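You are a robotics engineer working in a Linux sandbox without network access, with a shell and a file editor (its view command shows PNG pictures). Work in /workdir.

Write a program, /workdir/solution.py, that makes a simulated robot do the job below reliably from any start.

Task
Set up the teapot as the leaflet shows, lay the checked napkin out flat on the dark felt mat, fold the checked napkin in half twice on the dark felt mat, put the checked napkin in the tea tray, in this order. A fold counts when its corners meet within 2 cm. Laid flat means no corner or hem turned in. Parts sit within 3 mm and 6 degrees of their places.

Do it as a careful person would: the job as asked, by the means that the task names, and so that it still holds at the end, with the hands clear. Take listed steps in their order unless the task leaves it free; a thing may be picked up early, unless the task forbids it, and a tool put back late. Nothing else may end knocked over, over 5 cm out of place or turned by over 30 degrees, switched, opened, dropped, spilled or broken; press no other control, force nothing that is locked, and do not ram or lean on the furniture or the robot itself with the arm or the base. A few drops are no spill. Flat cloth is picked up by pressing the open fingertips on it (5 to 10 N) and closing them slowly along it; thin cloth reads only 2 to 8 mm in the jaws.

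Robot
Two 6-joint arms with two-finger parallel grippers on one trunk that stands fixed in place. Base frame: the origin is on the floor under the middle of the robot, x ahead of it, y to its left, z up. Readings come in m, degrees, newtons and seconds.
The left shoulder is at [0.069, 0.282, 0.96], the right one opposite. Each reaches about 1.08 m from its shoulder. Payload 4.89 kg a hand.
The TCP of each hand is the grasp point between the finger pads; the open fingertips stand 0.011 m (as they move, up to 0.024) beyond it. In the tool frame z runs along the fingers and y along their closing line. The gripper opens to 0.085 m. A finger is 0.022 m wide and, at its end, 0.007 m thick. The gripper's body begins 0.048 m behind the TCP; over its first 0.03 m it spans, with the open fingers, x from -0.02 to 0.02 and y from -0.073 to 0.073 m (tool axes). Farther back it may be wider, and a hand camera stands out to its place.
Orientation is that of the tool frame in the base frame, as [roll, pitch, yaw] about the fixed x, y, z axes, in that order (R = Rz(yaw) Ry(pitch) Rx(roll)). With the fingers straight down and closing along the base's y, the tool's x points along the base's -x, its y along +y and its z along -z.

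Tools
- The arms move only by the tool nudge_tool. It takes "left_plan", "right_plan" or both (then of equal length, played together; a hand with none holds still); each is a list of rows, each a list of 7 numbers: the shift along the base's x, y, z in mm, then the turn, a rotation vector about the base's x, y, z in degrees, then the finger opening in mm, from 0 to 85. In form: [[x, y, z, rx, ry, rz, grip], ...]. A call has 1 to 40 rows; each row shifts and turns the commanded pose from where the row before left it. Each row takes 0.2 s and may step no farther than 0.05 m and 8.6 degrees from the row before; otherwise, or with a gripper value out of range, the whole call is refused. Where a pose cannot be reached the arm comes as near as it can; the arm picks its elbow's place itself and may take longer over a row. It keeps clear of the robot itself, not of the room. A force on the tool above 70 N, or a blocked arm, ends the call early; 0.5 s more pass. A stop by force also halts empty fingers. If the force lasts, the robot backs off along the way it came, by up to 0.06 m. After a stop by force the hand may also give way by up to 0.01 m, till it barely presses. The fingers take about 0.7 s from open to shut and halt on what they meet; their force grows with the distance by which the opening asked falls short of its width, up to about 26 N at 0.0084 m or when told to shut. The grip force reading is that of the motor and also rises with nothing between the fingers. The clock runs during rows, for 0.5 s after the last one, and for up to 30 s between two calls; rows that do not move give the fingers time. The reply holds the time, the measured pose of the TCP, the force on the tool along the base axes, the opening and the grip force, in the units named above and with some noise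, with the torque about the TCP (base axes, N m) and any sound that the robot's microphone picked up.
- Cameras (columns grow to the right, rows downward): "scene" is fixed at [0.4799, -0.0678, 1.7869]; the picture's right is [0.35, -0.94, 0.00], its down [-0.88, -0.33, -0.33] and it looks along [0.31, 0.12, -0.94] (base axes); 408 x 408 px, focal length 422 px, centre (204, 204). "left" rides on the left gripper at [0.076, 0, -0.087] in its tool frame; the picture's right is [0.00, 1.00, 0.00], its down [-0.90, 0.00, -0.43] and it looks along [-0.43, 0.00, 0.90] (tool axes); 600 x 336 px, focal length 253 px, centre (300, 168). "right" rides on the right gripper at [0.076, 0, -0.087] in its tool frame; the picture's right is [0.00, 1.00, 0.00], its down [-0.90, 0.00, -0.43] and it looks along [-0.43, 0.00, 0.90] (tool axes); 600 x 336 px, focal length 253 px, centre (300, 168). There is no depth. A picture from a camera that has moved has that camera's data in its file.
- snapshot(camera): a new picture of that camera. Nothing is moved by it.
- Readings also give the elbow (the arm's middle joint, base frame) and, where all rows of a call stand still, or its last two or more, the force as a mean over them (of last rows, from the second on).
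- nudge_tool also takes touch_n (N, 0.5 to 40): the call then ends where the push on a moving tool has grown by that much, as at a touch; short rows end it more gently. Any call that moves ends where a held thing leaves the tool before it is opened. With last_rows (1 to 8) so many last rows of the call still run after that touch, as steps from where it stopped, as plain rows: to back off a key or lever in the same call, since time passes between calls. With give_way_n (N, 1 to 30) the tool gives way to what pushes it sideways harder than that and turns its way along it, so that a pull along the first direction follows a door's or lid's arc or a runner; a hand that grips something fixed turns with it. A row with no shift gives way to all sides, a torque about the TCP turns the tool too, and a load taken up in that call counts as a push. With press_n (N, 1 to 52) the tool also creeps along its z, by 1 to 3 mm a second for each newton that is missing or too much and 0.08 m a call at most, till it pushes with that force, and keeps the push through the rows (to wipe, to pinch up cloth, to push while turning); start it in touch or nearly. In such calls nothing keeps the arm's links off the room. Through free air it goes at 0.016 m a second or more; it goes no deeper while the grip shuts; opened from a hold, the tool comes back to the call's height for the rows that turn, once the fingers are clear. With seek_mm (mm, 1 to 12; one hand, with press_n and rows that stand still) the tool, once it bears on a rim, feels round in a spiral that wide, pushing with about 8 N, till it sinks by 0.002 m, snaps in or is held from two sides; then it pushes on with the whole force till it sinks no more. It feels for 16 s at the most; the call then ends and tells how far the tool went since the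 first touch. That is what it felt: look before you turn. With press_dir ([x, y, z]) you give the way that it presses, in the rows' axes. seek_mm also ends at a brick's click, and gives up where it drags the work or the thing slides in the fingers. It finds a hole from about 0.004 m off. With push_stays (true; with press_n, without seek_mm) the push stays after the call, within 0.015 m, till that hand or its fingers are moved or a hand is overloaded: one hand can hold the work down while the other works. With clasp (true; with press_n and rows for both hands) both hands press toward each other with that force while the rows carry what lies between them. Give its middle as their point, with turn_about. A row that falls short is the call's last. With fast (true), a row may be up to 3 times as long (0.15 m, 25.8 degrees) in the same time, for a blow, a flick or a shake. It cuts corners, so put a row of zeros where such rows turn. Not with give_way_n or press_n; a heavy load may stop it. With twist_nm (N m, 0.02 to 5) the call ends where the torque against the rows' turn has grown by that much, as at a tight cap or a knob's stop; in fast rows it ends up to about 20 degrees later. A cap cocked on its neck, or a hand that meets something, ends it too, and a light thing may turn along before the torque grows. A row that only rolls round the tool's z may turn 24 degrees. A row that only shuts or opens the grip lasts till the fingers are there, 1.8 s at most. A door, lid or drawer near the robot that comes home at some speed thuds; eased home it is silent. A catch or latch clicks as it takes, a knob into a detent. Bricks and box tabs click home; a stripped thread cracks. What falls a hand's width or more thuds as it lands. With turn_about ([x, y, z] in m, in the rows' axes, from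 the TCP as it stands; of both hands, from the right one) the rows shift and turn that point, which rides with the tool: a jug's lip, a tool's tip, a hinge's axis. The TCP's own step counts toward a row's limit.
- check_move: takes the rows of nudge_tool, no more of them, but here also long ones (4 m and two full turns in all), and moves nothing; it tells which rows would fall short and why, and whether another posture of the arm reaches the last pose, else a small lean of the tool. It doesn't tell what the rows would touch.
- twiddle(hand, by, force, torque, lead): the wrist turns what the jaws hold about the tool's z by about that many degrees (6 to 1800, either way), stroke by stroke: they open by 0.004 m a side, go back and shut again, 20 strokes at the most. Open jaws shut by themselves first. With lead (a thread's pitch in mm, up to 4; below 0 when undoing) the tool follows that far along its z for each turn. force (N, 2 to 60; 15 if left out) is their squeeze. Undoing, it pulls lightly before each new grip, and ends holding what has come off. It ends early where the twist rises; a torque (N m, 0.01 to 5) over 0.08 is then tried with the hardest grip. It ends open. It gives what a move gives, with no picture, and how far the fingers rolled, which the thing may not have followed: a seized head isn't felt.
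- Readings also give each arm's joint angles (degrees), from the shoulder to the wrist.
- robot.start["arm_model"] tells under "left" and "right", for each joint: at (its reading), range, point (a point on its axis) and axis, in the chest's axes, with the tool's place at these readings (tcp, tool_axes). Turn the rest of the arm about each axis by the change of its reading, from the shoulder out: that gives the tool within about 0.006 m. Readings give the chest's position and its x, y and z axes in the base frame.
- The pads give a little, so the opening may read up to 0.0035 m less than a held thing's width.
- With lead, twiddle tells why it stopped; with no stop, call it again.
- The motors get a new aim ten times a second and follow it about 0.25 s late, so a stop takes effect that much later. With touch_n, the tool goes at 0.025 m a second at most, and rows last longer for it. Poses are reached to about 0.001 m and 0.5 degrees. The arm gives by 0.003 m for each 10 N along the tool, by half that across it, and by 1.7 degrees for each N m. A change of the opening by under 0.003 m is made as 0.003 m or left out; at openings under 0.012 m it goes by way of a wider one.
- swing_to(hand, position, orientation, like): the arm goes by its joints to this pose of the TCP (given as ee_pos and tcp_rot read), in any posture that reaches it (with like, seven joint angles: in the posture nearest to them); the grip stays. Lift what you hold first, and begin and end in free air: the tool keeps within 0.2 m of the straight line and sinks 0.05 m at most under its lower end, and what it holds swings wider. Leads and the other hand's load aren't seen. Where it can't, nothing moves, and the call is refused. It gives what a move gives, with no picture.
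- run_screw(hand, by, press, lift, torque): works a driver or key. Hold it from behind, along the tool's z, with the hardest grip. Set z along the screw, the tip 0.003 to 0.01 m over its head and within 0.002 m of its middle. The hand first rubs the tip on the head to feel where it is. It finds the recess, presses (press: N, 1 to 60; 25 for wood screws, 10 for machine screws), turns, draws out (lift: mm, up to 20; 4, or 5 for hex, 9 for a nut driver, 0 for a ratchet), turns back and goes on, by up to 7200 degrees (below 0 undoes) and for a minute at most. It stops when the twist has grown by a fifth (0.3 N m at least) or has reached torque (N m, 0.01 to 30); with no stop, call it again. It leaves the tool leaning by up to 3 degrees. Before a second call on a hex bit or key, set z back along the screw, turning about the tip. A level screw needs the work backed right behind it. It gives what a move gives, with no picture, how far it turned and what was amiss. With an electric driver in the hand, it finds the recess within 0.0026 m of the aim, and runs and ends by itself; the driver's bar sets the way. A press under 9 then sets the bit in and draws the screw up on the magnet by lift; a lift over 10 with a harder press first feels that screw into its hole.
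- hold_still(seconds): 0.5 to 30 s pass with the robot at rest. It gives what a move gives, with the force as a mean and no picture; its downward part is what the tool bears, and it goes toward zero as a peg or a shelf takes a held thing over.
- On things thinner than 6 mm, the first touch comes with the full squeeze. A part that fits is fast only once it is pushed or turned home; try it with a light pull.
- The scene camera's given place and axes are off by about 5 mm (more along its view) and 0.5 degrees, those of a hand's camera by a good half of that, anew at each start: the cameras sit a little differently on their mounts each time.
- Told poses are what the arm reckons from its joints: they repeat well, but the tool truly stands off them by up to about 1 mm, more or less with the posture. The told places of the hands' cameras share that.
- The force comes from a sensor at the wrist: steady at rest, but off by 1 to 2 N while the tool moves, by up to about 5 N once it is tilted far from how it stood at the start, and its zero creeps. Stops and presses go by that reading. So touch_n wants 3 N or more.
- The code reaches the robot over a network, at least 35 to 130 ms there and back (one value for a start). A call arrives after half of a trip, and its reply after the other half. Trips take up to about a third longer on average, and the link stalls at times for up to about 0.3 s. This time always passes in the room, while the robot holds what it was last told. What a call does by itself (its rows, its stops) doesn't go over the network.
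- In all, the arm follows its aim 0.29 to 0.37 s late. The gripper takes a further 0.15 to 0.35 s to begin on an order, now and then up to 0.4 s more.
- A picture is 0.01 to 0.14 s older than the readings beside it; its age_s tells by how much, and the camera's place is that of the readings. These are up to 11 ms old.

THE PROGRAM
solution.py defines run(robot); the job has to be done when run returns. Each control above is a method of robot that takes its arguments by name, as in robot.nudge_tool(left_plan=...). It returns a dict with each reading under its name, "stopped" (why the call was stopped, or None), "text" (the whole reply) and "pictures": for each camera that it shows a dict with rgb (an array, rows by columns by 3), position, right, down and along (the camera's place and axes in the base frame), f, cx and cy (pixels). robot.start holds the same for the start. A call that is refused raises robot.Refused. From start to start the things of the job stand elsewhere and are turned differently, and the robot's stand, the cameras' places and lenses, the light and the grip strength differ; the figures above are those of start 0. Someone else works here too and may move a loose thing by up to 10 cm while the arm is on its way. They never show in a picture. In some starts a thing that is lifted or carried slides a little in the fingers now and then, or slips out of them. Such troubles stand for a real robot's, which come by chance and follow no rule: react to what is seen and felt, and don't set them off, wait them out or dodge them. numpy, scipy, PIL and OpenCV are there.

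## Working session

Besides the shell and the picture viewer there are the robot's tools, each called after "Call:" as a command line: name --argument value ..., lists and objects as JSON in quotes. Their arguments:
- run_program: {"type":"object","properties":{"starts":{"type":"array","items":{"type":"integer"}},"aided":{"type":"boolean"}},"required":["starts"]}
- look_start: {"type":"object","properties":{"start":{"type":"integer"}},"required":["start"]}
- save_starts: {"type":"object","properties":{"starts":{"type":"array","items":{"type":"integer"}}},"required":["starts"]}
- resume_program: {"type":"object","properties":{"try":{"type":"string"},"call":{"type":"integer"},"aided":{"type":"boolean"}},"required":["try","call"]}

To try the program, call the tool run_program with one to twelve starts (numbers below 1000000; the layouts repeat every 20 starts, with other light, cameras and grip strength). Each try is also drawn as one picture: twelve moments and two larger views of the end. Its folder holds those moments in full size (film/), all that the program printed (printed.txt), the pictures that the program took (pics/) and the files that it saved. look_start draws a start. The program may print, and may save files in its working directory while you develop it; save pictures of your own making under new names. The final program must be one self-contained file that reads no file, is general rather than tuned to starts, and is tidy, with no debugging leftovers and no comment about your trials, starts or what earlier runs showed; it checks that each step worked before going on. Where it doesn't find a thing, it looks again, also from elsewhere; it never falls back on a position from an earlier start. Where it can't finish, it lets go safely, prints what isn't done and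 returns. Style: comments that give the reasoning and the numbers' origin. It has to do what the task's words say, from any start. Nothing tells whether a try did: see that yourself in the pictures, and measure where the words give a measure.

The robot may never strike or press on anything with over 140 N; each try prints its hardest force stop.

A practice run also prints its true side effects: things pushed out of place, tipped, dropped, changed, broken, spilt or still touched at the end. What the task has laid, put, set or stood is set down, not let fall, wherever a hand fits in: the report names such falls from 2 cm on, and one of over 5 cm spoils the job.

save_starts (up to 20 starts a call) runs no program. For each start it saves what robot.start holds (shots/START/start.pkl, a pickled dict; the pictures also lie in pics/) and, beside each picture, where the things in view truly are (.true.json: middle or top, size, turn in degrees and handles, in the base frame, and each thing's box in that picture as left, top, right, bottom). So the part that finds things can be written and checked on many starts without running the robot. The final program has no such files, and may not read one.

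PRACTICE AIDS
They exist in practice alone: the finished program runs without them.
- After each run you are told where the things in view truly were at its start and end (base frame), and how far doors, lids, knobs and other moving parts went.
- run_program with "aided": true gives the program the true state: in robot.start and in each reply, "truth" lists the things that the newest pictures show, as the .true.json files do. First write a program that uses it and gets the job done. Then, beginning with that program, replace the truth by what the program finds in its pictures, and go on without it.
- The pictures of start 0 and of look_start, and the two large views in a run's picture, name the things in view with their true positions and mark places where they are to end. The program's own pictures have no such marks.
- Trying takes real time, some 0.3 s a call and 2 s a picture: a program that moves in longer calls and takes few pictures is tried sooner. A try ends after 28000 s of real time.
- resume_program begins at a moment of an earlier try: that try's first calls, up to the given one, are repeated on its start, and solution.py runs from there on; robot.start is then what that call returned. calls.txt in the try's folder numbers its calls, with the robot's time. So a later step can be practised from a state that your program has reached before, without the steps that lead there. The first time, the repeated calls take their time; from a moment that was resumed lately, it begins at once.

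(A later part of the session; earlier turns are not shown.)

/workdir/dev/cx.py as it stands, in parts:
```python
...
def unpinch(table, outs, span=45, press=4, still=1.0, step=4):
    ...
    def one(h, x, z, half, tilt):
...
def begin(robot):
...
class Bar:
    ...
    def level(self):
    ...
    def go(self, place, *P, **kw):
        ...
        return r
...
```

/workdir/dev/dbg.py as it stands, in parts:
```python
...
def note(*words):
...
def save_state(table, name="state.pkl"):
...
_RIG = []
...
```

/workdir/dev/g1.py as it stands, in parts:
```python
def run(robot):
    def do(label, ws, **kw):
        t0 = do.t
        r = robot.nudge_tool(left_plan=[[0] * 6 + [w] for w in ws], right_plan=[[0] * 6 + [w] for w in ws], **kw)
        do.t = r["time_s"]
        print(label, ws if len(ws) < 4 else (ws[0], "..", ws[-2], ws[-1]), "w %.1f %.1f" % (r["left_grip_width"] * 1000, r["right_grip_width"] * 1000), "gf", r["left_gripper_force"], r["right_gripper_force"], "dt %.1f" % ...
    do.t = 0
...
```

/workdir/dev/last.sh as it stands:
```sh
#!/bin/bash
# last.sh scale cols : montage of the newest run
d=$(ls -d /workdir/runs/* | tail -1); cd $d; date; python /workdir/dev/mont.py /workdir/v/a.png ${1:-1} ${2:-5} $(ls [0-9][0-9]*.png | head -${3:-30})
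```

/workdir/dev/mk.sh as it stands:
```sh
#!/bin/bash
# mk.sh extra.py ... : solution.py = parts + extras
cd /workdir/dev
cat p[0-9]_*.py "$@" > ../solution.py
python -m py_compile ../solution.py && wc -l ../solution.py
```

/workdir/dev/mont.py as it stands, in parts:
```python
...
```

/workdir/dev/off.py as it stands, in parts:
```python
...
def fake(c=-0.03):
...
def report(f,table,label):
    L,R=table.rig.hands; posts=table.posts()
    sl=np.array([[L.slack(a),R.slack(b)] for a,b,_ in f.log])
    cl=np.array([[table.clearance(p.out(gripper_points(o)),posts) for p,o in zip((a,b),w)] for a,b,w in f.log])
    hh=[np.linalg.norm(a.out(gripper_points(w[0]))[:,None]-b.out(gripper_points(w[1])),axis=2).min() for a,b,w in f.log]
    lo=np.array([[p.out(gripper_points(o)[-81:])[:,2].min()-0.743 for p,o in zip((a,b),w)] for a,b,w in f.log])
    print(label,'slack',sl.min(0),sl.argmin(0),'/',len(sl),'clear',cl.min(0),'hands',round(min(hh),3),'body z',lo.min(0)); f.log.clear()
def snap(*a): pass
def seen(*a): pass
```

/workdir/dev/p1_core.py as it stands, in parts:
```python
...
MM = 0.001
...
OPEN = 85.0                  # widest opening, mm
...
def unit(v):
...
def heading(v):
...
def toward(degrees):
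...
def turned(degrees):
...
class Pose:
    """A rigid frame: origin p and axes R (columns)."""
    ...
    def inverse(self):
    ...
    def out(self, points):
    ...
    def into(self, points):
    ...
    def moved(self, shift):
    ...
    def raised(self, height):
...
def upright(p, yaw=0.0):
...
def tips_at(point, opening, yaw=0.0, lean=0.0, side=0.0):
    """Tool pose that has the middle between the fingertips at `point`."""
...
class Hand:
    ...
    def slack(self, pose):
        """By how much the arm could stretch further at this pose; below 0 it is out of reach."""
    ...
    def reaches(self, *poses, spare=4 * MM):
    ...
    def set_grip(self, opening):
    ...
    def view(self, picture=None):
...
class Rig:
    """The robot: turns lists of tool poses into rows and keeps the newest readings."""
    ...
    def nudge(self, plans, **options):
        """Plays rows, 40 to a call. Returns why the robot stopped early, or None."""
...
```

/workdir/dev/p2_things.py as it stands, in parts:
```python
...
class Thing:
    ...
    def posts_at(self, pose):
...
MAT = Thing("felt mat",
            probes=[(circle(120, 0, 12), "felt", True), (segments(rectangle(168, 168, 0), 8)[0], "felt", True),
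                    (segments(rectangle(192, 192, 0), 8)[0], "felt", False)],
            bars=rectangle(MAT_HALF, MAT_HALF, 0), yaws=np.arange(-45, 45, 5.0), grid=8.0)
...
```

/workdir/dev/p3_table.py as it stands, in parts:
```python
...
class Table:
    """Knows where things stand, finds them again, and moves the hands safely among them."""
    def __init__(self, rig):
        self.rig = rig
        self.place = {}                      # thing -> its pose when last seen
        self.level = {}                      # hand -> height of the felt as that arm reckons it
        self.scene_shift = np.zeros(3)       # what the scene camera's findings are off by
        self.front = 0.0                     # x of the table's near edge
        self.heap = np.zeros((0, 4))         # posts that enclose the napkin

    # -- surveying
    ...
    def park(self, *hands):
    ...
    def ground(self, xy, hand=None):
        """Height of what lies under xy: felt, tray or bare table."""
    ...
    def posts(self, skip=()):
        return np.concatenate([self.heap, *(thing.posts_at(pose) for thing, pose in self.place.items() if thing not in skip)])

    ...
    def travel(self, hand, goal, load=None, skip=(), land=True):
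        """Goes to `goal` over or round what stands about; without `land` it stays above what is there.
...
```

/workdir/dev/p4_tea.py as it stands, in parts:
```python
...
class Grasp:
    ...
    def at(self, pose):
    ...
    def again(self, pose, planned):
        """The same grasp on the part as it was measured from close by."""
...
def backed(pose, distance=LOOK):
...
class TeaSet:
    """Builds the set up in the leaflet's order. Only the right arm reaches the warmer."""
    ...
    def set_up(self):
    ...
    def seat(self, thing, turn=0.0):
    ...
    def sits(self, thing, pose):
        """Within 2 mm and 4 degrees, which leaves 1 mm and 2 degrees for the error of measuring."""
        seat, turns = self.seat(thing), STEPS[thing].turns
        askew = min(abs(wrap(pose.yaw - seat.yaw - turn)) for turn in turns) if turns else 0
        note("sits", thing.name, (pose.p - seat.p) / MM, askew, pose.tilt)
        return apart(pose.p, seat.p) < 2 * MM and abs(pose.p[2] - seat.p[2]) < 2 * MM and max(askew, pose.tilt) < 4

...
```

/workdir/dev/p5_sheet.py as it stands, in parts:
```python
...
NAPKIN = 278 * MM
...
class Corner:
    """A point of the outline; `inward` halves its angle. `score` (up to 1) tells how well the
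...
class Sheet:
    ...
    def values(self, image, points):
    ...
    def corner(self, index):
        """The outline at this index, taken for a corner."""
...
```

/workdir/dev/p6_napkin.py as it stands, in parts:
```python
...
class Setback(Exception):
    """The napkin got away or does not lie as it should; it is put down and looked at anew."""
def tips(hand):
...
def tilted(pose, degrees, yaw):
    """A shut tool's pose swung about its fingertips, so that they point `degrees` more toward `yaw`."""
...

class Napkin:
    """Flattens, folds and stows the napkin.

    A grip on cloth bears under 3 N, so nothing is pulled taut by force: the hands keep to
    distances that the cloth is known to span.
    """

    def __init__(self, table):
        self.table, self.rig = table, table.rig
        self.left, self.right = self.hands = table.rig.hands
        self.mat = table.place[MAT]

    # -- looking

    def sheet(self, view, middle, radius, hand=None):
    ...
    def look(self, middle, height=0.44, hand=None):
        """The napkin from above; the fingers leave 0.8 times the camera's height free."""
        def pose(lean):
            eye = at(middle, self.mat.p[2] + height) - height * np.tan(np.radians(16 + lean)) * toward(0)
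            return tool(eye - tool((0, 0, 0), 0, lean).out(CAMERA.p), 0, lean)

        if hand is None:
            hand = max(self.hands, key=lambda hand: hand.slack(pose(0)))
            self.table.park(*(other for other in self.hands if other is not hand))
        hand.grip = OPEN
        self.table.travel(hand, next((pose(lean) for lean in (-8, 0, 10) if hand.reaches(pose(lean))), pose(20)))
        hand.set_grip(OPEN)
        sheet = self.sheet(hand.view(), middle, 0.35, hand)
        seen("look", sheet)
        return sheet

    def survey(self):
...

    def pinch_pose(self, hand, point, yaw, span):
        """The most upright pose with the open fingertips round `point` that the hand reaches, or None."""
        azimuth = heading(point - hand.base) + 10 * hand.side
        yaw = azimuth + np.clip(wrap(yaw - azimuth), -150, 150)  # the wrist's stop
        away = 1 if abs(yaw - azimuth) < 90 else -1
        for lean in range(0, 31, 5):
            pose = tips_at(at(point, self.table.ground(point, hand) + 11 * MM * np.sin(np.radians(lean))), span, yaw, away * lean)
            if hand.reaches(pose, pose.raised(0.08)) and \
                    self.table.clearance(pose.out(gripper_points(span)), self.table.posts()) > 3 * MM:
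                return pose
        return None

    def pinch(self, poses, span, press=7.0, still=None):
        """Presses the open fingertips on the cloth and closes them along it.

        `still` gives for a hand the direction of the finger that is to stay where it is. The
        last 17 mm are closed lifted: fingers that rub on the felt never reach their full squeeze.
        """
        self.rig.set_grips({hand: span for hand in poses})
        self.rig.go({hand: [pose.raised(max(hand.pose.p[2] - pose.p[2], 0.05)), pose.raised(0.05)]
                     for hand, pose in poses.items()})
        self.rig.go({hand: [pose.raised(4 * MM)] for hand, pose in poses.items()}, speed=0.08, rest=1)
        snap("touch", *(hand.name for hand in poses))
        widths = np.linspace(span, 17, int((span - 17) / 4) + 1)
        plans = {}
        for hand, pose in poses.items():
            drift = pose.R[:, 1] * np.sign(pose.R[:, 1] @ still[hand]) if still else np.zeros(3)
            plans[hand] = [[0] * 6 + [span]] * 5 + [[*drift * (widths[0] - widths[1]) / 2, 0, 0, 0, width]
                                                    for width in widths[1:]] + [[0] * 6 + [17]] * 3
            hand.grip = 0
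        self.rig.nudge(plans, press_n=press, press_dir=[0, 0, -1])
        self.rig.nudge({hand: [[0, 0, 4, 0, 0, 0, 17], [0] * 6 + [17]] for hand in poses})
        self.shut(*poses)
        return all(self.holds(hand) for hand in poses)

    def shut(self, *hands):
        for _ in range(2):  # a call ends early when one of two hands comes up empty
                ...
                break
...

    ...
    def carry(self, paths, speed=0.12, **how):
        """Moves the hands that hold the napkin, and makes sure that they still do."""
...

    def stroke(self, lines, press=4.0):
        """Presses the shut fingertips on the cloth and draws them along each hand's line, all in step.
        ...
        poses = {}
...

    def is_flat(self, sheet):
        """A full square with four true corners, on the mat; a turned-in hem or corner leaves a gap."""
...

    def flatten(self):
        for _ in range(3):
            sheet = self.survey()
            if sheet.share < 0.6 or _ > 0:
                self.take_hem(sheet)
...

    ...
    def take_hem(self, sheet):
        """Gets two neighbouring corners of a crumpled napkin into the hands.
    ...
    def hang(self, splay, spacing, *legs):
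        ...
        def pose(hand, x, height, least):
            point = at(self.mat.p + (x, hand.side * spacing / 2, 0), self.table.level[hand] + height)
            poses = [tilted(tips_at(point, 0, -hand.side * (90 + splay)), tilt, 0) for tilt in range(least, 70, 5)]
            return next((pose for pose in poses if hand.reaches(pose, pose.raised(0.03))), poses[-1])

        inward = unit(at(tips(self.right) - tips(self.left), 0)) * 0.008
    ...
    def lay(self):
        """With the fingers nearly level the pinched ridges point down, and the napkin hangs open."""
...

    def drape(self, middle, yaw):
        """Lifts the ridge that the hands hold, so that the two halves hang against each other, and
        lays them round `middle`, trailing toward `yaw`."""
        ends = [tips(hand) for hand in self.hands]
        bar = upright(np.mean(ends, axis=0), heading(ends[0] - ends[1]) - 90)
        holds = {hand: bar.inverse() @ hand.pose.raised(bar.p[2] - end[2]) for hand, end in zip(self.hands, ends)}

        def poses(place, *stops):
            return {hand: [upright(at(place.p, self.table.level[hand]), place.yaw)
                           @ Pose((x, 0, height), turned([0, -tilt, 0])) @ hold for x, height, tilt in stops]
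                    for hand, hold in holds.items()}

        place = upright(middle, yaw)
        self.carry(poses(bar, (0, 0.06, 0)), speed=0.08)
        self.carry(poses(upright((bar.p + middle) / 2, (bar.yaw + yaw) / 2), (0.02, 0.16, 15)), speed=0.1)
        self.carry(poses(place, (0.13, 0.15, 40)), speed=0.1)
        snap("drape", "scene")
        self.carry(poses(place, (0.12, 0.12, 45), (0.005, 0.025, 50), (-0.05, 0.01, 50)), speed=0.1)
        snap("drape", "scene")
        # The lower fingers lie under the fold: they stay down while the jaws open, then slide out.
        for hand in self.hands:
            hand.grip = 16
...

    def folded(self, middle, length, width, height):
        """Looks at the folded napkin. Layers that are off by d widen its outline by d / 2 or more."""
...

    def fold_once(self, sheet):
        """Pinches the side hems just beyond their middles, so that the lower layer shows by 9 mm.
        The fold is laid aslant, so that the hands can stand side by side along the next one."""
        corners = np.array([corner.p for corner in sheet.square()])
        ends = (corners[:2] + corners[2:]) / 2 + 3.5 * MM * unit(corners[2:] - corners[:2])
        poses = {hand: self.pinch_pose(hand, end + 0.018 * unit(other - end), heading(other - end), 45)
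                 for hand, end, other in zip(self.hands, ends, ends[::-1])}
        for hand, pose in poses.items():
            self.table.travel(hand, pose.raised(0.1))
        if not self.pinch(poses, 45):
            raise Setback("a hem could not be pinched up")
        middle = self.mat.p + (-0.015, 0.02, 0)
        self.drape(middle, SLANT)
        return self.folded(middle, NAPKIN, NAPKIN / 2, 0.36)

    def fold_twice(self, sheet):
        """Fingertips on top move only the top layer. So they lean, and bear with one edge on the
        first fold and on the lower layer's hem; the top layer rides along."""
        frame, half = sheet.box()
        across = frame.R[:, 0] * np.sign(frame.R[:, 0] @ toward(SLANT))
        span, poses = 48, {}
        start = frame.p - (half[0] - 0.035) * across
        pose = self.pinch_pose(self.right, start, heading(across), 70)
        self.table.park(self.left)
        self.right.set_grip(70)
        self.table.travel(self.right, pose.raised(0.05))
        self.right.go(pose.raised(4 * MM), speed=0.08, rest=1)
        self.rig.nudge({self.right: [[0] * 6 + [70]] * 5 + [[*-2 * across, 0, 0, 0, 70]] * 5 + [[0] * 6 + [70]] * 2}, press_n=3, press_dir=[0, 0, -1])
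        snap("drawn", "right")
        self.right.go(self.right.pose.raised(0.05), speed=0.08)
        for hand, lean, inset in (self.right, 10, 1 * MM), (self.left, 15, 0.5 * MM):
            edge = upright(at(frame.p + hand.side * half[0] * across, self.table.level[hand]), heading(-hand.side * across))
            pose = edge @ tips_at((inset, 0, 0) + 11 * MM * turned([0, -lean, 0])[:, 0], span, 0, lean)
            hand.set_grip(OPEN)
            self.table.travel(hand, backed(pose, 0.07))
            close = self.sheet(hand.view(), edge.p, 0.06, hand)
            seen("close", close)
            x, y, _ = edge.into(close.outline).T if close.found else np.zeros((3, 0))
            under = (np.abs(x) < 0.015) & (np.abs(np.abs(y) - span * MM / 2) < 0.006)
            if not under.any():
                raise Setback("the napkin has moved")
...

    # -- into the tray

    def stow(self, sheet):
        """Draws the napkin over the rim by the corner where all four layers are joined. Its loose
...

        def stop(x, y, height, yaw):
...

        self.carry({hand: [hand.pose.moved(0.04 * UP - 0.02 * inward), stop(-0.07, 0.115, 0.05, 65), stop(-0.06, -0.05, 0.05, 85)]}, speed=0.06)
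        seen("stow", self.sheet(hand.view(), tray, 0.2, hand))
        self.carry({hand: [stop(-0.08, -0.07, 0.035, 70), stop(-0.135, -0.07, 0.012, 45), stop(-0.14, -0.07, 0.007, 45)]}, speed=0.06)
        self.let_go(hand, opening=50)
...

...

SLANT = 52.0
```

View /workdir/v/a.png

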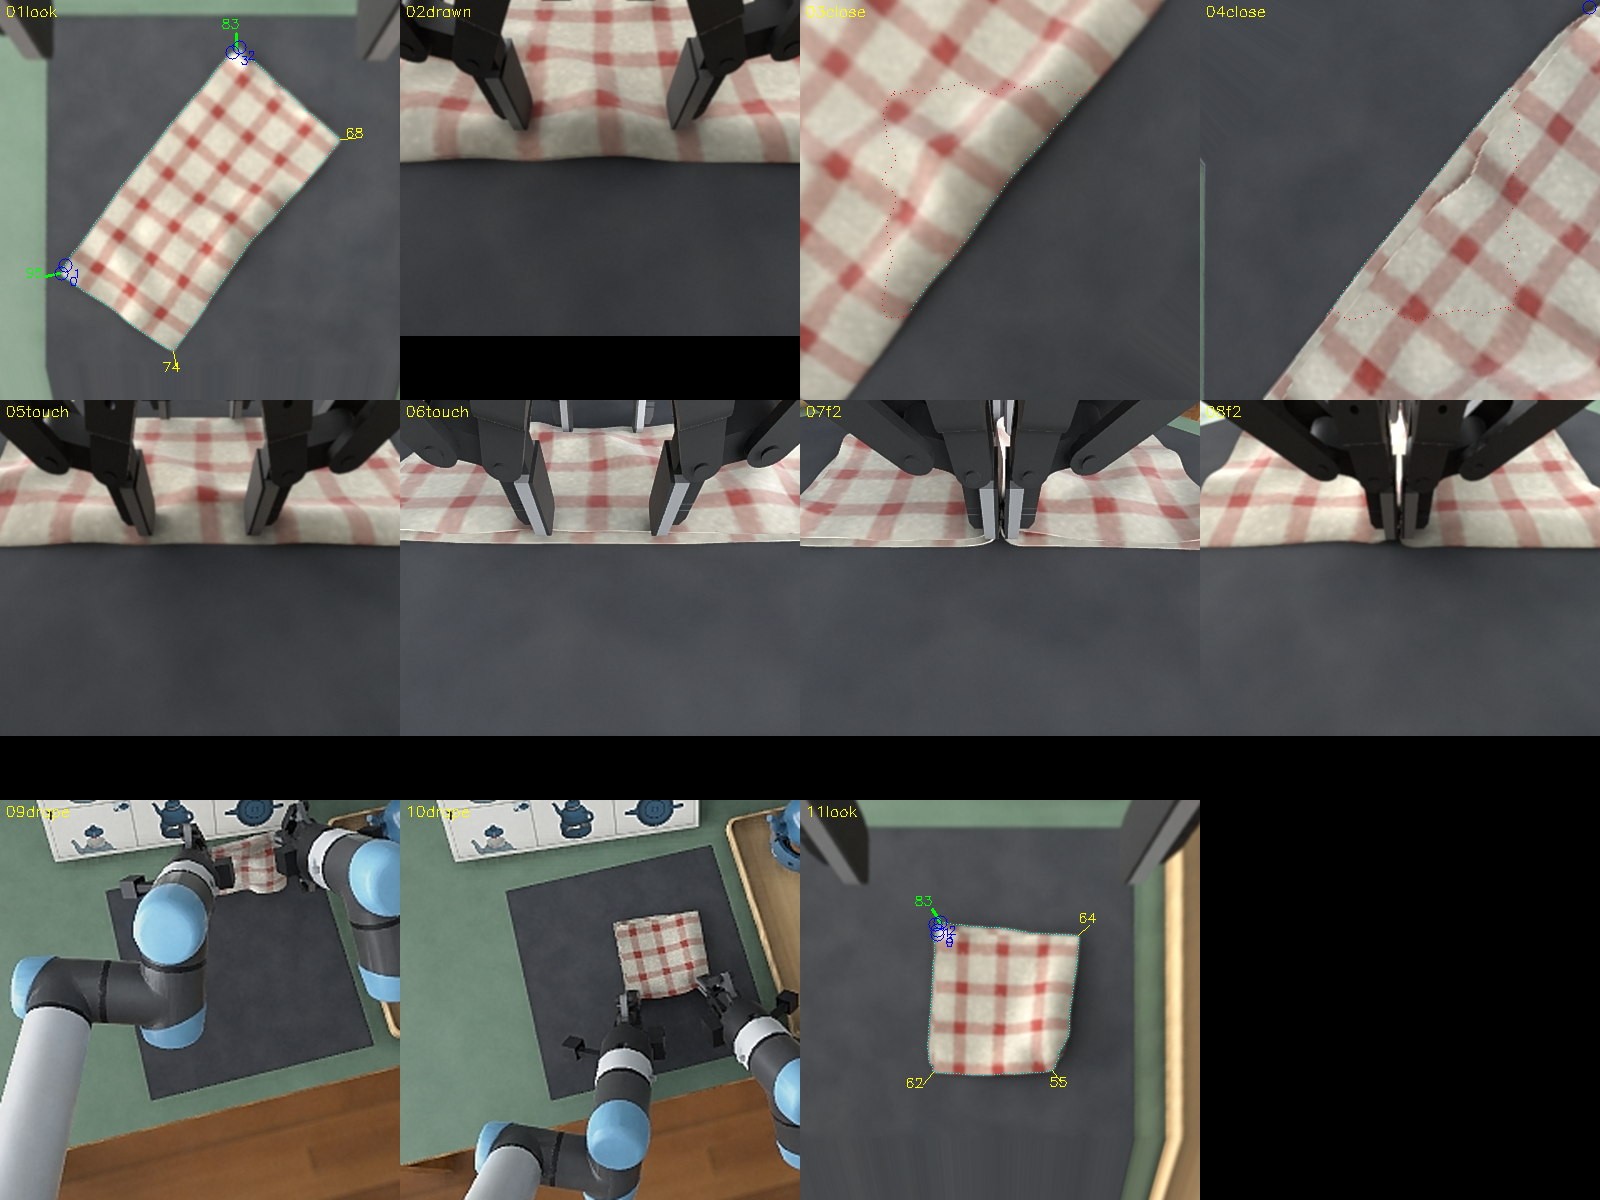

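```bash
cd /workdir/dev; python - <<'EOF'
s=open('p6_napkin.py').read()
a=s.index("    def stroke(self, lines, press=4.0):"); b=s.index("    def is_flat(self, sheet):")
s=s[:a]+'''    def drag(self, poses, shifts, press):
        """Presses the fingertips on the cloth and draws them along, all hands in step. The pads
        grip the cloth better than what lies under it does, so it goes along until it is taut."""
        self.lower(poses)
        count = int(max(np.linalg.norm(shift) for shift in shifts.values()) / (8 * MM)) + 4
        rest = {hand: [[0] * 6 + [hand.grip]] for hand in poses}
        self.rig.nudge({hand: rest[hand] * 5 + [[*at(shift, 0) / MM / count, 0, 0, 0, hand.grip]] * count + rest[hand]
                        for hand, shift in shifts.items()}, press_n=press, press_dir=[0, 0, -1])
        snap("drag", *(hand.name for hand in poses))
        self.rig.go({hand: [hand.pose.raised(0.05)] for hand in poses}, speed=0.1)

    def stroke(self, lines):
        """Draws the shut fingertips along each hand's line."""
        poses = {}
        for hand, line in lines.items():
            for lean in range(0, 46, 5):
                poses[hand], end = (self.on_cloth(hand, point, 0, heading(line[1] - hand.base), lean) for point in line)
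                if hand.reaches(poses[hand], end, poses[hand].raised(0.05), end.raised(0.05)):
                    break
            hand.grip = 0
        self.drag(poses, {hand: end - start for hand, (start, end) in lines.items()}, 4)

'''+s[b:]
s=s.replace('''    def pinch_pose(self, hand, point, yaw, span):''','''    def on_cloth(self, hand, point, span, yaw, lean):
        """The pose with the fingertips round `point` and their lowest edge on what the cloth lies on."""
        return tips_at(at(point, self.table.ground(point, hand) + 11 * MM * abs(np.sin(np.radians(lean)))), span, yaw, lean)

    def lower(self, poses):
        """Brings the fingertips to 4 mm over their places, from where press_n takes over."""
        self.rig.go({hand: [pose.raised(max(hand.pose.p[2] - pose.p[2], 0.05)), pose.raised(0.04)]
                     for hand, pose in poses.items()})
        self.rig.go({hand: [pose.raised(4 * MM)] for hand, pose in poses.items()}, speed=0.08, rest=1)

    def pinch_pose(self, hand, point, yaw, span):''')
s=s.replace('''            pose = tips_at(at(point, self.table.ground(point, hand) + 11 * MM * np.sin(np.radians(lean))), span, yaw, away * lean)
''','''            pose = self.on_cloth(hand, point, span, yaw, away * lean)
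''')
s=s.replace('''        self.rig.go({hand: [pose.raised(max(hand.pose.p[2] - pose.p[2], 0.05)), pose.raised(0.05)]
                     for hand, pose in poses.items()})
        self.rig.go({hand: [pose.raised(4 * MM)] for hand, pose in poses.items()}, speed=0.08, rest=1)
        snap("touch"''','''        self.lower(poses)
        snap("touch"''')
s=s.replace('''    def shut(self, *hands):''','''    def unpinch(self, hands, span):
        """A pinch played backward: it spreads the ridge out again."""
        self.rig.nudge({hand: [[0] * 7] * 5 + [[0] * 6 + [width] for width in (*range(13, span, 4), span, span)]
                        for hand in hands}, press_n=4, press_dir=[0, 0, -1])
        for hand in hands:
            hand.grip = span
        self.rig.go({hand: [backed(hand.pose, 0.06)] for hand in hands}, speed=0.1)

    def shut(self, *hands):''')
a=s.index("    def drape(self, middle, yaw):"); b=s.index("        # The lower fingers lie under the fold")
s=s[:a]+'''    def drape(self, middle, yaw):
        """Lifts the ridge that the hands hold, so that the two halves hang against each other, and
        lays them round `middle`, trailing toward `yaw`."""
        ends = [tips(hand) for hand in self.hands]
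        bar = upright(np.mean(ends, axis=0), heading(ends[0] - ends[1]) - 90)
        holds = {hand: bar.inverse() @ hand.pose.raised(bar.p[2] - end[2]) for hand, end in zip(self.hands, ends)}

        def pose(hand, place, x, height, least):
            frame = upright(at(place.p, self.table.level[hand]), place.yaw)
            return reachable(hand, (frame @ Pose((x, 0, height), turned([0, -tilt, 0])) @ holds[hand]
                                    for tilt in range(least, 61, 5)))

        def through(place, *stops):
            self.carry({hand: [pose(hand, place, *stop) for stop in stops] for hand in self.hands}, speed=0.1)

        through(bar, (0, 0.06, 0))
        through(upright((bar.p + middle) / 2, (bar.yaw + yaw) / 2), (0.02, 0.16, 15))
        through(upright(middle, yaw), (0.125, 0.15, 40))
        snap("drape", "scene")
        through(upright(middle, yaw), (0.115, 0.12, 45), (0.005, 0.025, 50), (-0.05, 0.01, 50))
'''+s[b:]
s=s.replace('''            poses = [tilted(tips_at(point, 0, -hand.side * (90 + splay)), tilt, 0) for tilt in range(least, 70, 5)]
            return next((pose for pose in poses if hand.reaches(pose, pose.raised(0.03))), poses[-1])
''','''            return reachable(hand, (tilted(tips_at(point, 0, -hand.side * (90 + splay)), tilt, 0) for tilt in range(least, 70, 5)))
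''')
s=s.replace('''class Napkin:
''','''def reachable(hand, poses):
    """The first of the poses that the hand reaches with 15 mm to spare, else the nearest."""
    return max(poses, key=lambda pose: min(hand.slack(pose), 15 * MM))


class Napkin:
''')
s=s.replace('''        self.table.travel(hand, next((pose(lean) for lean in (-8, 0, 10) if hand.reaches(pose(lean))), pose(20)))''','''        self.table.travel(hand, reachable(hand, map(pose, (-8, 0, 10, 20))))''')
a=s.index("    def fold_once(self, sheet):"); b=s.index("    # -- into the tray")
s=s[:a]+'''    def fold_once(self, sheet):
        """Pinches the middles of the side hems. The fold is laid aslant, so that the hands can
        stand side by side along the next one."""
        corners = np.array([corner.p for corner in sheet.square()])
        ends = (corners[:2] + corners[2:]) / 2
        poses = {hand: self.pinch_pose(hand, end + 0.018 * unit(other - end), heading(other - end), 45)
                 for hand, end, other in zip(self.hands, ends, ends[::-1])}
        for hand, pose in poses.items():
            self.table.travel(hand, pose.raised(0.1))
        if not self.pinch(poses, 45):
            raise Setback("a hem could not be pinched up")
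        middle = self.mat.p + (-0.015, 0.02, 0)
        self.drape(middle, SLANT)
        return self.folded(middle, NAPKIN, NAPKIN / 2, 0.36)

    def on_edge(self, hand, point, yaw, span, lean, inset):
        """The pose that puts the fingertips' lowest edge `inset` inside the napkin's edge near
        `point`, after a look from close by."""
        edge = upright(point, yaw)
        pose = self.on_cloth(hand, edge.out((inset + 11 * MM * np.cos(np.radians(lean)), 0, 0)), span, yaw, lean)
        hand.set_grip(OPEN)
        self.table.travel(hand, backed(pose, 0.07))
        close = self.sheet(hand.view(), point, 0.06, hand)
        seen("close", close)
        x, y, _ = edge.into(close.outline).T if close.found else np.zeros((3, 0))
        under = (np.abs(x) < 0.018) & (np.abs(np.abs(y) - span * MM / 2) < 0.006)
        if not under.any():
            raise Setback("the napkin is not where it was")
        note("edge", hand.name, np.percentile(x[under], [0, 50, 100]) / MM)
        return pose.moved(np.median(x[under]) * edge.R[:, 0])

    def fold_twice(self, sheet):
        """Fingertips on top move only the top layer. So that is first drawn back a little; then
        the left fingertips bear on the lower layer's hem, and the top layer rides along."""
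        frame, half = sheet.box()
        across = frame.R[:, 0] * np.sign(frame.R[:, 0] @ toward(SLANT))
        fold, hem = frame.p - half[0] * across, frame.p + half[0] * across
        for back, inset in (12, -1), (7, -2), (5, -3):
            pose = self.pinch_pose(self.right, fold + 0.035 * across, heading(across), 70)
            self.table.park(self.left)
            self.right.set_grip(70)
            self.table.travel(self.right, pose.raised(0.05))
            self.drag({self.right: pose}, {self.right: -back * MM * across}, 3)
            poses = {self.right: self.on_edge(self.right, fold, heading(across), 48, 10, 1 * MM),
                     self.left: self.on_edge(self.left, hem, heading(-across), 48, 15, inset * MM)}
            # A ridge of one layer reads 2.0 mm, one of two layers 2.8 mm or more.
            if self.pinch(poses, 48, press=5) and self.left.opening > 2.5:
                snap("f2", "left", "right")
                # The nearer to the robot's middle line, the better both hands reach.
                middle = self.mat.p - (0, 0.045 + 0.3 * self.mat.p[1], 0)
                self.drape(middle, 0)
                return self.folded(middle, NAPKIN / 2, NAPKIN / 2, 0.3)
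            snap("f2no", "left", "right")
            self.unpinch(self.hands, 48)
        raise Setback("the two layers could not be pinched up together")

'''+s[b:]
s=s.replace('''        for _ in range(3):
            sheet = self.survey()
            if sheet.share < 0.6 or _ > 0:''','''        for attempt in range(3):
            sheet = self.survey()
            if sheet.share < 0.6 or attempt > 0:''')
open('p6_napkin.py','w').write(s)
EOF
cat > t9.py <<'EOF'
from off import *
import lib; lib.snap=snap; lib.seen=seen; lib.note=lambda *a: print(*a) if a[0]=='REACH' else None
class Sh:
    def __init__(s,p,yaw,half): s.f=upright(p,yaw); s.h=np.array(half); s.middle=s.f.p
    def box(s): return s.f,s.h
    def square(s): return [Corner(s.f.out((x*s.h[0],y*s.h[1],0)),None) for x in (-1,1) for y in (1,-1)]
for c in (0.07,-0.03,-0.13):
    f,table=fake(c); n=Napkin(table); L,R=n.hands
    n.folded=lambda *a: None; n.sheet=lambda *a: None; L.view=R.view=lambda: None
    def oe(hand,point,yaw,span,lean,inset):
        pose=n.on_cloth(hand, upright(point,yaw).out((inset+0.011,0,0)),span,yaw,lean); hand.set_grip(OPEN); table.travel(hand,backed(pose,0.07)); return pose
    n.on_edge=oe
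    sh=n.shut
    def shut(*h):
        sh(*h); f.r['left_grip_width']=0.003 if L in h else f.r['left_grip_width']
    n.shut=shut
    table.park(); f.log.clear()
    n.fold_once(Sh((0.82,c,0.745),3,(0.139,0.139))); report(f,table,'f1 %.2f'%c)
    table.park(); f.log.clear()
    n.fold_twice(Sh(n.mat.p+(-0.01,0.025,0),52,(0.07,0.139))); report(f,table,'f2')
    table.park(); f.log.clear()
    n.stow(Sh(n.mat.p-(0,0.05+0.3*c,0),-5,(0.07,0.07))); report(f,table,'stow')
EOF
cat lib.py | head -20; python t9.py
```

```text
import os
_d=os.path.dirname(os.path.abspath(__file__))
import glob
for _f in sorted(glob.glob(_d+'/p[0-9]_*.py')): exec(compile(open(_f).read(),_f,'exec'))
from tl import *
def mount_of(run,cam):
    fs=sorted(glob.glob(f'/workdir/runs/{run}/pics/*_{cam}.png'))[:3]
    return camera_on_tool([ld(f) for f in fs])[0]
def hview(p,mount,opening=85,cast=(0,0)):
    g=told_pose(p)@CAMERA.inverse()
    return View(p,g@mount,g,opening,cast)
def draw(view,items,sc=3,crop=None,rot=True):
    im=cv2.resize(view.rgb[:,:,::-1],None,fx=sc,fy=sc,interpolation=cv2.INTER_CUBIC)
    allp=[]
    for th,pose in items:
        pts,t=th.edges(pose.into(view.camera.p)); pts=pose.out(pts); pts=pts[view.shows(pts)]
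        px=(view.pixel(pts)+.5)*sc-.5; allp.append(px)
        for x,y in px: cv2.circle(im,(int(round(x)),int(round(y))),1,(0,0,255),-1)
    if crop:
        a=np.concatenate(allp); c=(a.min(0)+a.max(0))/2
f1 0.07 slack [0.1252 0.0161] [12 72] / 98 clear [0.0974 0.0185] hands 0.153 body z [0.0245 0.0241]
f2 slack [0.0427 0.0395] [62 17] / 133 clear [0.1    0.0197] hands 0.077 body z [0.0196 0.0212]
stow slack [0.4418 0.1188] [ 0 12] / 92 clear [0.1    0.0021] hands 0.505 body z [0.3151 0.0627]
f1 -0.03 slack [0.0908 0.0349] [12 71] / 98 clear [0.0974 0.0185] hands 0.153 body z [0.0245 0.0241]
f2 slack [0.0141 0.0907] [59 15] / 130 clear [0.1    0.0181] hands 0.077 body z [0.0196 0.0212]
stow slack [0.4418 0.1485] [ 0 11] / 94 clear [0.1    0.0021] hands 0.561 body z [0.3151 0.0627]
f1 -0.13 slack [0.0462 0.0661] [14 73] / 100 clear [0.0974 0.0185] hands 0.153 body z [0.0245 0.0241]
f2 slack [-0.0244  0.1324] [58 14] / 129 clear [0.1    0.0191] hands 0.077 body z [0.0196 0.0212]
stow slack [0.4418 0.1728] [ 0 10] / 95 clear [0.1    0.0021] hands 0.621 body z [0.3151 0.0627]
```

```bash
cd /workdir/dev; python - <<'EOF'
s=open('p6_napkin.py').read()
s=s.replace('''        self.mat = table.place[MAT]
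''','''        self.mat = table.place[MAT]
        # Which way the open side of the first fold faces, so that both hands reach for both folds.
        self.slant = 48 - 120 * self.mat.p[1]
''')
s=s.replace("toward(SLANT)","toward(self.slant)").replace("self.drape(middle, SLANT)","self.drape(middle, self.slant)")
s=s.replace("\n\n\nSLANT = 52.0","")
open('p6_napkin.py','w').write(s)
s=open('t9.py').read().replace("0),52,(0.07","0),n.slant,(0.07")
open('t9.py','w').write(s)
s=open('off.py').read().replace("'clear',cl.min(0),","'clear',cl.min(0),cl.argmin(0),")
open('off.py','w').write(s)
EOF
python t9.py; grep -n "TRAY = \|TRAY_INSIDE\|MAT = " -A4 p2_things.py | head -40
```

```text
f1 0.07 slack [0.1252 0.0188] [12 70] / 97 clear [0.1    0.0185] [ 0 83] hands 0.155 body z [0.0245 0.0241]
f2 slack [0.0144 0.0411] [63 17] / 135 clear [0.1    0.0197] [  0 121] hands 0.075 body z [0.0196 0.0212]
stow slack [0.4418 0.1188] [ 0 12] / 92 clear [0.1    0.0021] [ 0 86] hands 0.505 body z [0.3151 0.0627]
f1 -0.03 slack [0.0908 0.0354] [12 71] / 98 clear [0.0974 0.0185] [84 84] hands 0.153 body z [0.0245 0.0241]
f2 slack [0.0134 0.0907] [61 15] / 130 clear [0.1    0.0181] [  0 116] hands 0.077 body z [0.0196 0.0212]
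stow slack [0.4418 0.1485] [ 0 11] / 94 clear [0.1    0.0021] [ 0 88] hands 0.561 body z [0.3151 0.0627]
REACH right [np.float64(0.065), np.float64(0.139), -1.0]
f1 -0.13 slack [ 0.0154 -1.    ] [101  87] / 102 clear [0.0698 0.0185] [95 88] hands 0.15 body z [0.0245 0.0241]
f2 slack [0.0064 0.128 ] [57 14] / 126 clear [0.1    0.0191] [  0 112] hands 0.078 body z [0.0196 0.0212]
stow slack [0.4418 0.1728] [ 0 10] / 95 clear [0.1    0.0021] [ 0 89] hands 0.621 body z [0.3151 0.0627]
197:MAT = Thing("felt mat",
198-            probes=[(circle(120, 0, 12), "felt", True), (segments(rectangle(168, 168, 0), 8)[0], "felt", True),
199-                    (segments(rectangle(192, 192, 0), 8)[0], "felt", False)],
200-            bars=rectangle(MAT_HALF, MAT_HALF, 0), yaws=np.arange(-45, 45, 5.0), grid=8.0)
201:TRAY_FLOOR, TRAY_INSIDE = 6.0, np.array([186.0, 111.0])
202:TRAY = Thing("tea tray",
203-             probes=[(circle(60, 6, 12), "warm", True), (segments(rectangle(185, 110, 24), 8)[0], "warm", True),
204-                     (segments(rectangle(215, 138, 10), 8)[0], "warm", False)],
205-             bars=rectangle(194, 119, 21), yaws=np.arange(-90, 90, 5.0), grid=8.0,
206-             posts=[(*p[:2] / MM, 7, 24) for p in segments(rectangle(190, 115, 0), 36)[0]])
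```

```bash
cd /workdir/dev; python - <<'EOF'
s=open('p6_napkin.py').read()
s=s.replace("self.slant = 48 - 120 * self.mat.p[1]","self.slant = 50 - 50 * self.mat.p[1]")
s=s.replace("""        self.table.travel(hand, backed(pose, 0.07))
        close""","""        self.table.travel(hand, reachable(hand, (tilted(backed(pose, 0.06), tilt, 0) for tilt in range(0, 21, 5))))
        close""")
s=s.replace("middle = self.mat.p + (-0.015, 0.02, 0)","middle = self.mat.p + (-0.02, 0.02, 0)")
s=s.replace("heading(-across), 48, 15, inset * MM)","heading(-across), 48, 13, inset * MM)")
open('p6_napkin.py','w').write(s)
s=open('t9.py').read().replace("table.travel(hand,backed(pose,0.07)); return pose","table.travel(hand,reachable(hand, (tilted(backed(pose, 0.06), tilt, 0) for tilt in range(0, 21, 5)))); print(hand.name,hand.slack(pose),hand.slack(pose.raised(0.05))); return pose").replace("(-0.01,0.025,0)","(-0.015,0.025,0)")
open('t9.py','w').write(s)
EOF
python t9.py
```

```text
f1 0.07 slack [0.1252 0.022 ] [12 71] / 98 clear [0.1    0.0185] [ 0 84] hands 0.154 body z [0.0245 0.0241]
right 0.11573568152526514 0.11206574641696931
left 0.05569119821481128 0.050491535696814305
f2 slack [0.0429 0.0446] [62 17] / 133 clear [0.1    0.0197] [  0 119] hands 0.073 body z [0.0204 0.0212]
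stow slack [0.4418 0.1188] [ 0 12] / 92 clear [0.1    0.0021] [ 0 86] hands 0.505 body z [0.3151 0.0627]
f1 -0.03 slack [0.0908 0.0404] [12 71] / 98 clear [0.099  0.0185] [84 84] hands 0.153 body z [0.0245 0.0241]
right 0.16248834426171188 0.15841813013318728
left 0.03329869748935699 0.028485662949132573
f2 slack [0.0234 0.0952] [60 15] / 129 clear [0.1    0.0181] [  0 115] hands 0.073 body z [0.0204 0.0212]
stow slack [0.4418 0.1485] [ 0 11] / 94 clear [0.1    0.0021] [ 0 88] hands 0.561 body z [0.3151 0.0627]
f1 -0.13 slack [0.0462 0.0625] [14 74] / 101 clear [0.0856 0.0185] [97 87] hands 0.152 body z [0.0245 0.0241]
right 0.19582210806398348 0.1913224565512196
left 0.0019243908789493558 -0.0024547863855393093
f2 slack [-0.0013  0.1355] [61 14] / 128 clear [0.1    0.0191] [  0 114] hands 0.074 body z [0.0204 0.0212]
stow slack [0.4418 0.1728] [ 0 10] / 95 clear [0.1    0.0021] [ 0 89] hands 0.621 body z [0.3151 0.0627]
```

```bash
cd /workdir/dev; python - <<'EOF'
s=open('p6_napkin.py').read()
s=s.replace("self.slant = 50 - 50 * self.mat.p[1]","self.slant = 50 - 75 * self.mat.p[1]")
s=s.replace("middle = self.mat.p + (-0.02, 0.02, 0)","middle = self.mat.p + (-0.02, 0.02 - 0.05 * self.mat.p[1], 0)")
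s=s.replace("stop(-0.08, -0.07, 0.035, 70), stop(-0.135, -0.07, 0.012, 45), stop(-0.14, -0.07, 0.007, 45)","stop(-0.075, -0.065, 0.035, 70), stop(-0.128, -0.063, 0.012, 45), stop(-0.133, -0.063, 0.007, 45)")
s=s.replace("""        seen("stow", self.sheet(hand.view(), tray, 0.2, hand))\n""","")
open('p6_napkin.py','w').write(s)
s=open('t9.py').read().replace("(-0.015,0.025,0)","(-0.015,0.025-0.05*c,0)")
open('t9.py','w').write(s)
s=open('p3_table.py').read()
s=s.replace("        self.heap = np.zeros((0, 4))         # posts that enclose the napkin\n","")
s=s.replace("np.concatenate([self.heap, *(thing.posts_at(pose) for thing, pose in self.place.items() if thing not in skip)])","np.concatenate([thing.posts_at(pose) for thing, pose in self.place.items() if thing not in skip])")
open('p3_table.py','w').write(s)
s=open('p4_tea.py').read()
s=s.replace('''"""Within 2 mm and 4 degrees, which leaves 1 mm and 2 degrees for the error of measuring."""''','''"""Within 2 mm and 4 degrees, which leaves 1 mm and 2 degrees for the error of measuring.
        Heights are measured less well, but a part that has caught on an edge stands 3 mm higher or more."""''')
s=s.replace("abs(pose.p[2] - seat.p[2]) < 2 * MM and","-4 * MM < pose.p[2] - seat.p[2] < 2.5 * MM and")
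open('p4_tea.py','w').write(s)
EOF
python t9.py | grep -v "^right"
cat > e7.py <<'EOF'
def run(robot):
    rig = Rig(robot); table = Table(rig); table.survey()
    try:
        TeaSet(table).set_up()
        save_state(table)
        print("TEA DONE", rig.reading["time_s"])
        n = Napkin(table)
        n.stow(n.fold_twice(n.fold_once(n.flatten())))
        print("ALL DONE")
    except (Stuck, Setback) as e:
        print("STUCK", e)
EOF
cat > c33.py <<'EOF'
def run(robot):
    table, rig, L, R = begin(robot)
    n = Napkin(table); _RIG[:] = [None, rig]
    try:
        sheet = n.survey()
        n.take_hem(sheet); n.lay()
        sheet = n.look(n.mat.p); n.is_flat(sheet)
    except (Stuck, Setback) as e:
        print("STUCK", e)
EOF
./mk.sh dbg.py cx.py c33.py
```

```text
f1 0.07 slack [0.1252 0.0272] [12 71] / 98 clear [0.1    0.0185] [ 0 84] hands 0.154 body z [0.0245 0.0241]
left 0.0514299391036509 0.04623171403788251
f2 slack [0.0384 0.0468] [62 17] / 133 clear [0.1    0.0197] [  0 119] hands 0.072 body z [0.0204 0.0212]
stow slack [0.4418 0.1188] [ 0 12] / 91 clear [0.1    0.0086] [ 0 85] hands 0.505 body z [0.3151 0.0627]
f1 -0.03 slack [0.0908 0.0384] [12 71] / 98 clear [0.0974 0.0185] [84 84] hands 0.152 body z [0.0245 0.0241]
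left 0.03547103011389052 0.030659355846966774
f2 slack [0.0257 0.0943] [59 15] / 129 clear [0.1    0.0181] [  0 115] hands 0.073 body z [0.0204 0.0212]
stow slack [0.4418 0.1485] [ 0 11] / 93 clear [0.1    0.0086] [ 0 87] hands 0.561 body z [0.3151 0.0627]
f1 -0.13 slack [ 0.0462 -1.    ] [14 99] / 102 clear [0.082  0.0185] [97 88] hands 0.151 body z [0.0245 0.0241]
left 0.01191911423164238 0.007553396210496777
f2 slack [0.0087 0.1319] [61 14] / 128 clear [0.1    0.0191] [  0 114] hands 0.074 body z [0.0204 0.0212]
stow slack [0.4418 0.1728] [ 0 10] / 94 clear [0.1    0.0086] [ 0 88] hands 0.621 body z [0.3151 0.0627]
2012 ../solution.py
```

Call:
resume_program --try "009_start1" --call 171 --aided true

```text
start 1: the program ran to its end; ended at 421 s after 67 calls; force stops 0; side effects: wj napkin is still touched; picture: runs/047_start1/film.png
truly, at the start (base frame, m): tealight glass middle [0.716, -0.19, 0.749], turned 104.0 degrees; tealight middle [0.701, -0.1, 0.751], turned 128.0 degrees; warmer cross middle [0.724, 0.044, 0.75], turned -48.0 degrees; teapot middle [0.907, 0.044, 0.781], turned 112.0 degrees; tea infuser middle [0.791, -0.19, 0.773], turned -86.0 degrees; teapot lid middle [0.853, -0.113, 0.759], turned 176.0 degrees; checked napkin middle [0.797, 0.299, 0.758], its own corners [[0.742, 0.395, 0.757], [0.775, 0.283, 0.741], [0.828, 0.185, 0.741], [0.843, 0.395, 0.741]], 33% lying open; dark felt mat top [0.828, -0.03, 0.743], turned 180.0 degrees; tea tray top [0.843, -0.36, 0.746], turned 180.0 degrees; tea tray middle [0.843, -0.36, 0.752], turned -90.0 degrees
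truly, at the end (base frame, m): tealight glass middle [0.97, -0.36, 0.758], turned 74.0 degrees; warmer cross middle [0.97, -0.361, 0.789], turned -90.0 degrees; teapot middle [0.97, -0.358, 0.834], turned -90.0 degrees; tea infuser middle [0.971, -0.359, 0.852], turned -100.0 degrees; teapot lid middle [0.972, -0.359, 0.891], turned 159.0 degrees; checked napkin middle [0.736, -0.025, 0.756], its own corners [[0.715, 0.148, 0.756], [0.844, -0.011, 0.744], [0.691, -0.198, 0.815], [0.85, -0.042, 0.744]], 45% lying open; dark felt mat top [0.828, -0.03, 0.743], turned 180.0 degrees; tea tray top [0.843, -0.36, 0.746], turned 180.0 degrees; tea tray middle [0.843, -0.36, 0.752], turned -90.0 degrees; tea set leaflet middle [1.158, 0.004, 0.873], turned -95.0 degrees; tea warmer middle [0.971, -0.36, 0.768], turned -90.0 degrees
01look t 302.3 open 0.33 top 0.807 K [[742, 395, 757], [775, 283, 741], [828, 185, 741], [843, 395, 741]] near 111.0 all 227.0
02close t 307.0 open 0.33 top 0.807 K [[742, 395, 757], [775, 283, 741], [828, 185, 741], [843, 395, 741]] near 111.0 all 227.0
03touch t 311.5 open 0.33 K [[746, 393, 758], [775, 283, 741], [828, 185, 741], [843, 395, 741]] tips [[743, 366, 743], [419, -450, 986]] w [45.1, 29.1]
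shut [('left', 3.1, 6.5)]
04look t 341.5 open 0.43 top 0.797 K [[744, 355, 787], [726, 198, 743], [733, 24, 767], [753, 172, 741]] near 164.0 all 332.0
05close t 347.1 open 0.43 top 0.8 K [[744, 335, 787], [726, 198, 743], [732, 22, 763], [753, 172, 741]] near 153.0 all 314.0
06touch t 351.6 open 0.44 K [[744, 335, 787], [726, 198, 743], [729, 20, 744], [754, 171, 741]] tips [[743, 321, 757], [739, 53, 746]] w [3.1, 45.1]
shut [('right', 2.0, 20.9)]
07hang t 364.6 open 0.22 K [[915, 118, 1013], [887, -1, 823], [921, -213, 987], [913, -5, 822]] tips [[928, 115, 983], [928, -177, 981]] w [3.1, 2.0]
09hang t 368.7 open 0.43 K [[679, 118, 786], [842, -7, 744], [675, -212, 762], [845, -18, 746]] tips [[678, 115, 753], [678, -177, 753]] w [3.1, 2.0]
11look t 377.1 open 0.45 top 0.779 K [[666, 112, 774], [843, -7, 744], [675, -212, 762], [845, -18, 746]] near 258.0 all 324.0
12close t 385.6 open 0.45 top 0.779 K [[666, 112, 774], [843, -7, 744], [686, -202, 762], [845, -18, 746]] near 244.0 all 315.0
13touch t 390.2 open 0.45 K [[666, 112, 774], [843, -7, 744], [686, -202, 762], [845, -18, 747]] tips [[816, -15, 746], [689, -167, 753]] w [44.8, 2.0]
shut [('left', 0.8, 19.3)]
14close t 403.9 open 0.48 top 0.776 K [[676, 144, 763], [843, -7, 744], [686, -202, 762], [851, -33, 745]] near 237.0 all 346.0
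15touch t 408.4 open 0.48 K [[676, 144, 763], [843, -7, 744], [686, -202, 762], [851, -33, 745]] tips [[817, -29, 745], [689, -167, 753]] w [55.2, 2.0]
shut [('left', 8.1, 5.4)]
lost stopped in row 4 (left hand): the held thing left the tool; the commanded pose is now the measured one [0.0, 2.0]
STUCK the napkin slipped
```

```bash
/workdir/dev/last.sh 0.8 6
```

```text
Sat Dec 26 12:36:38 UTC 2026
```

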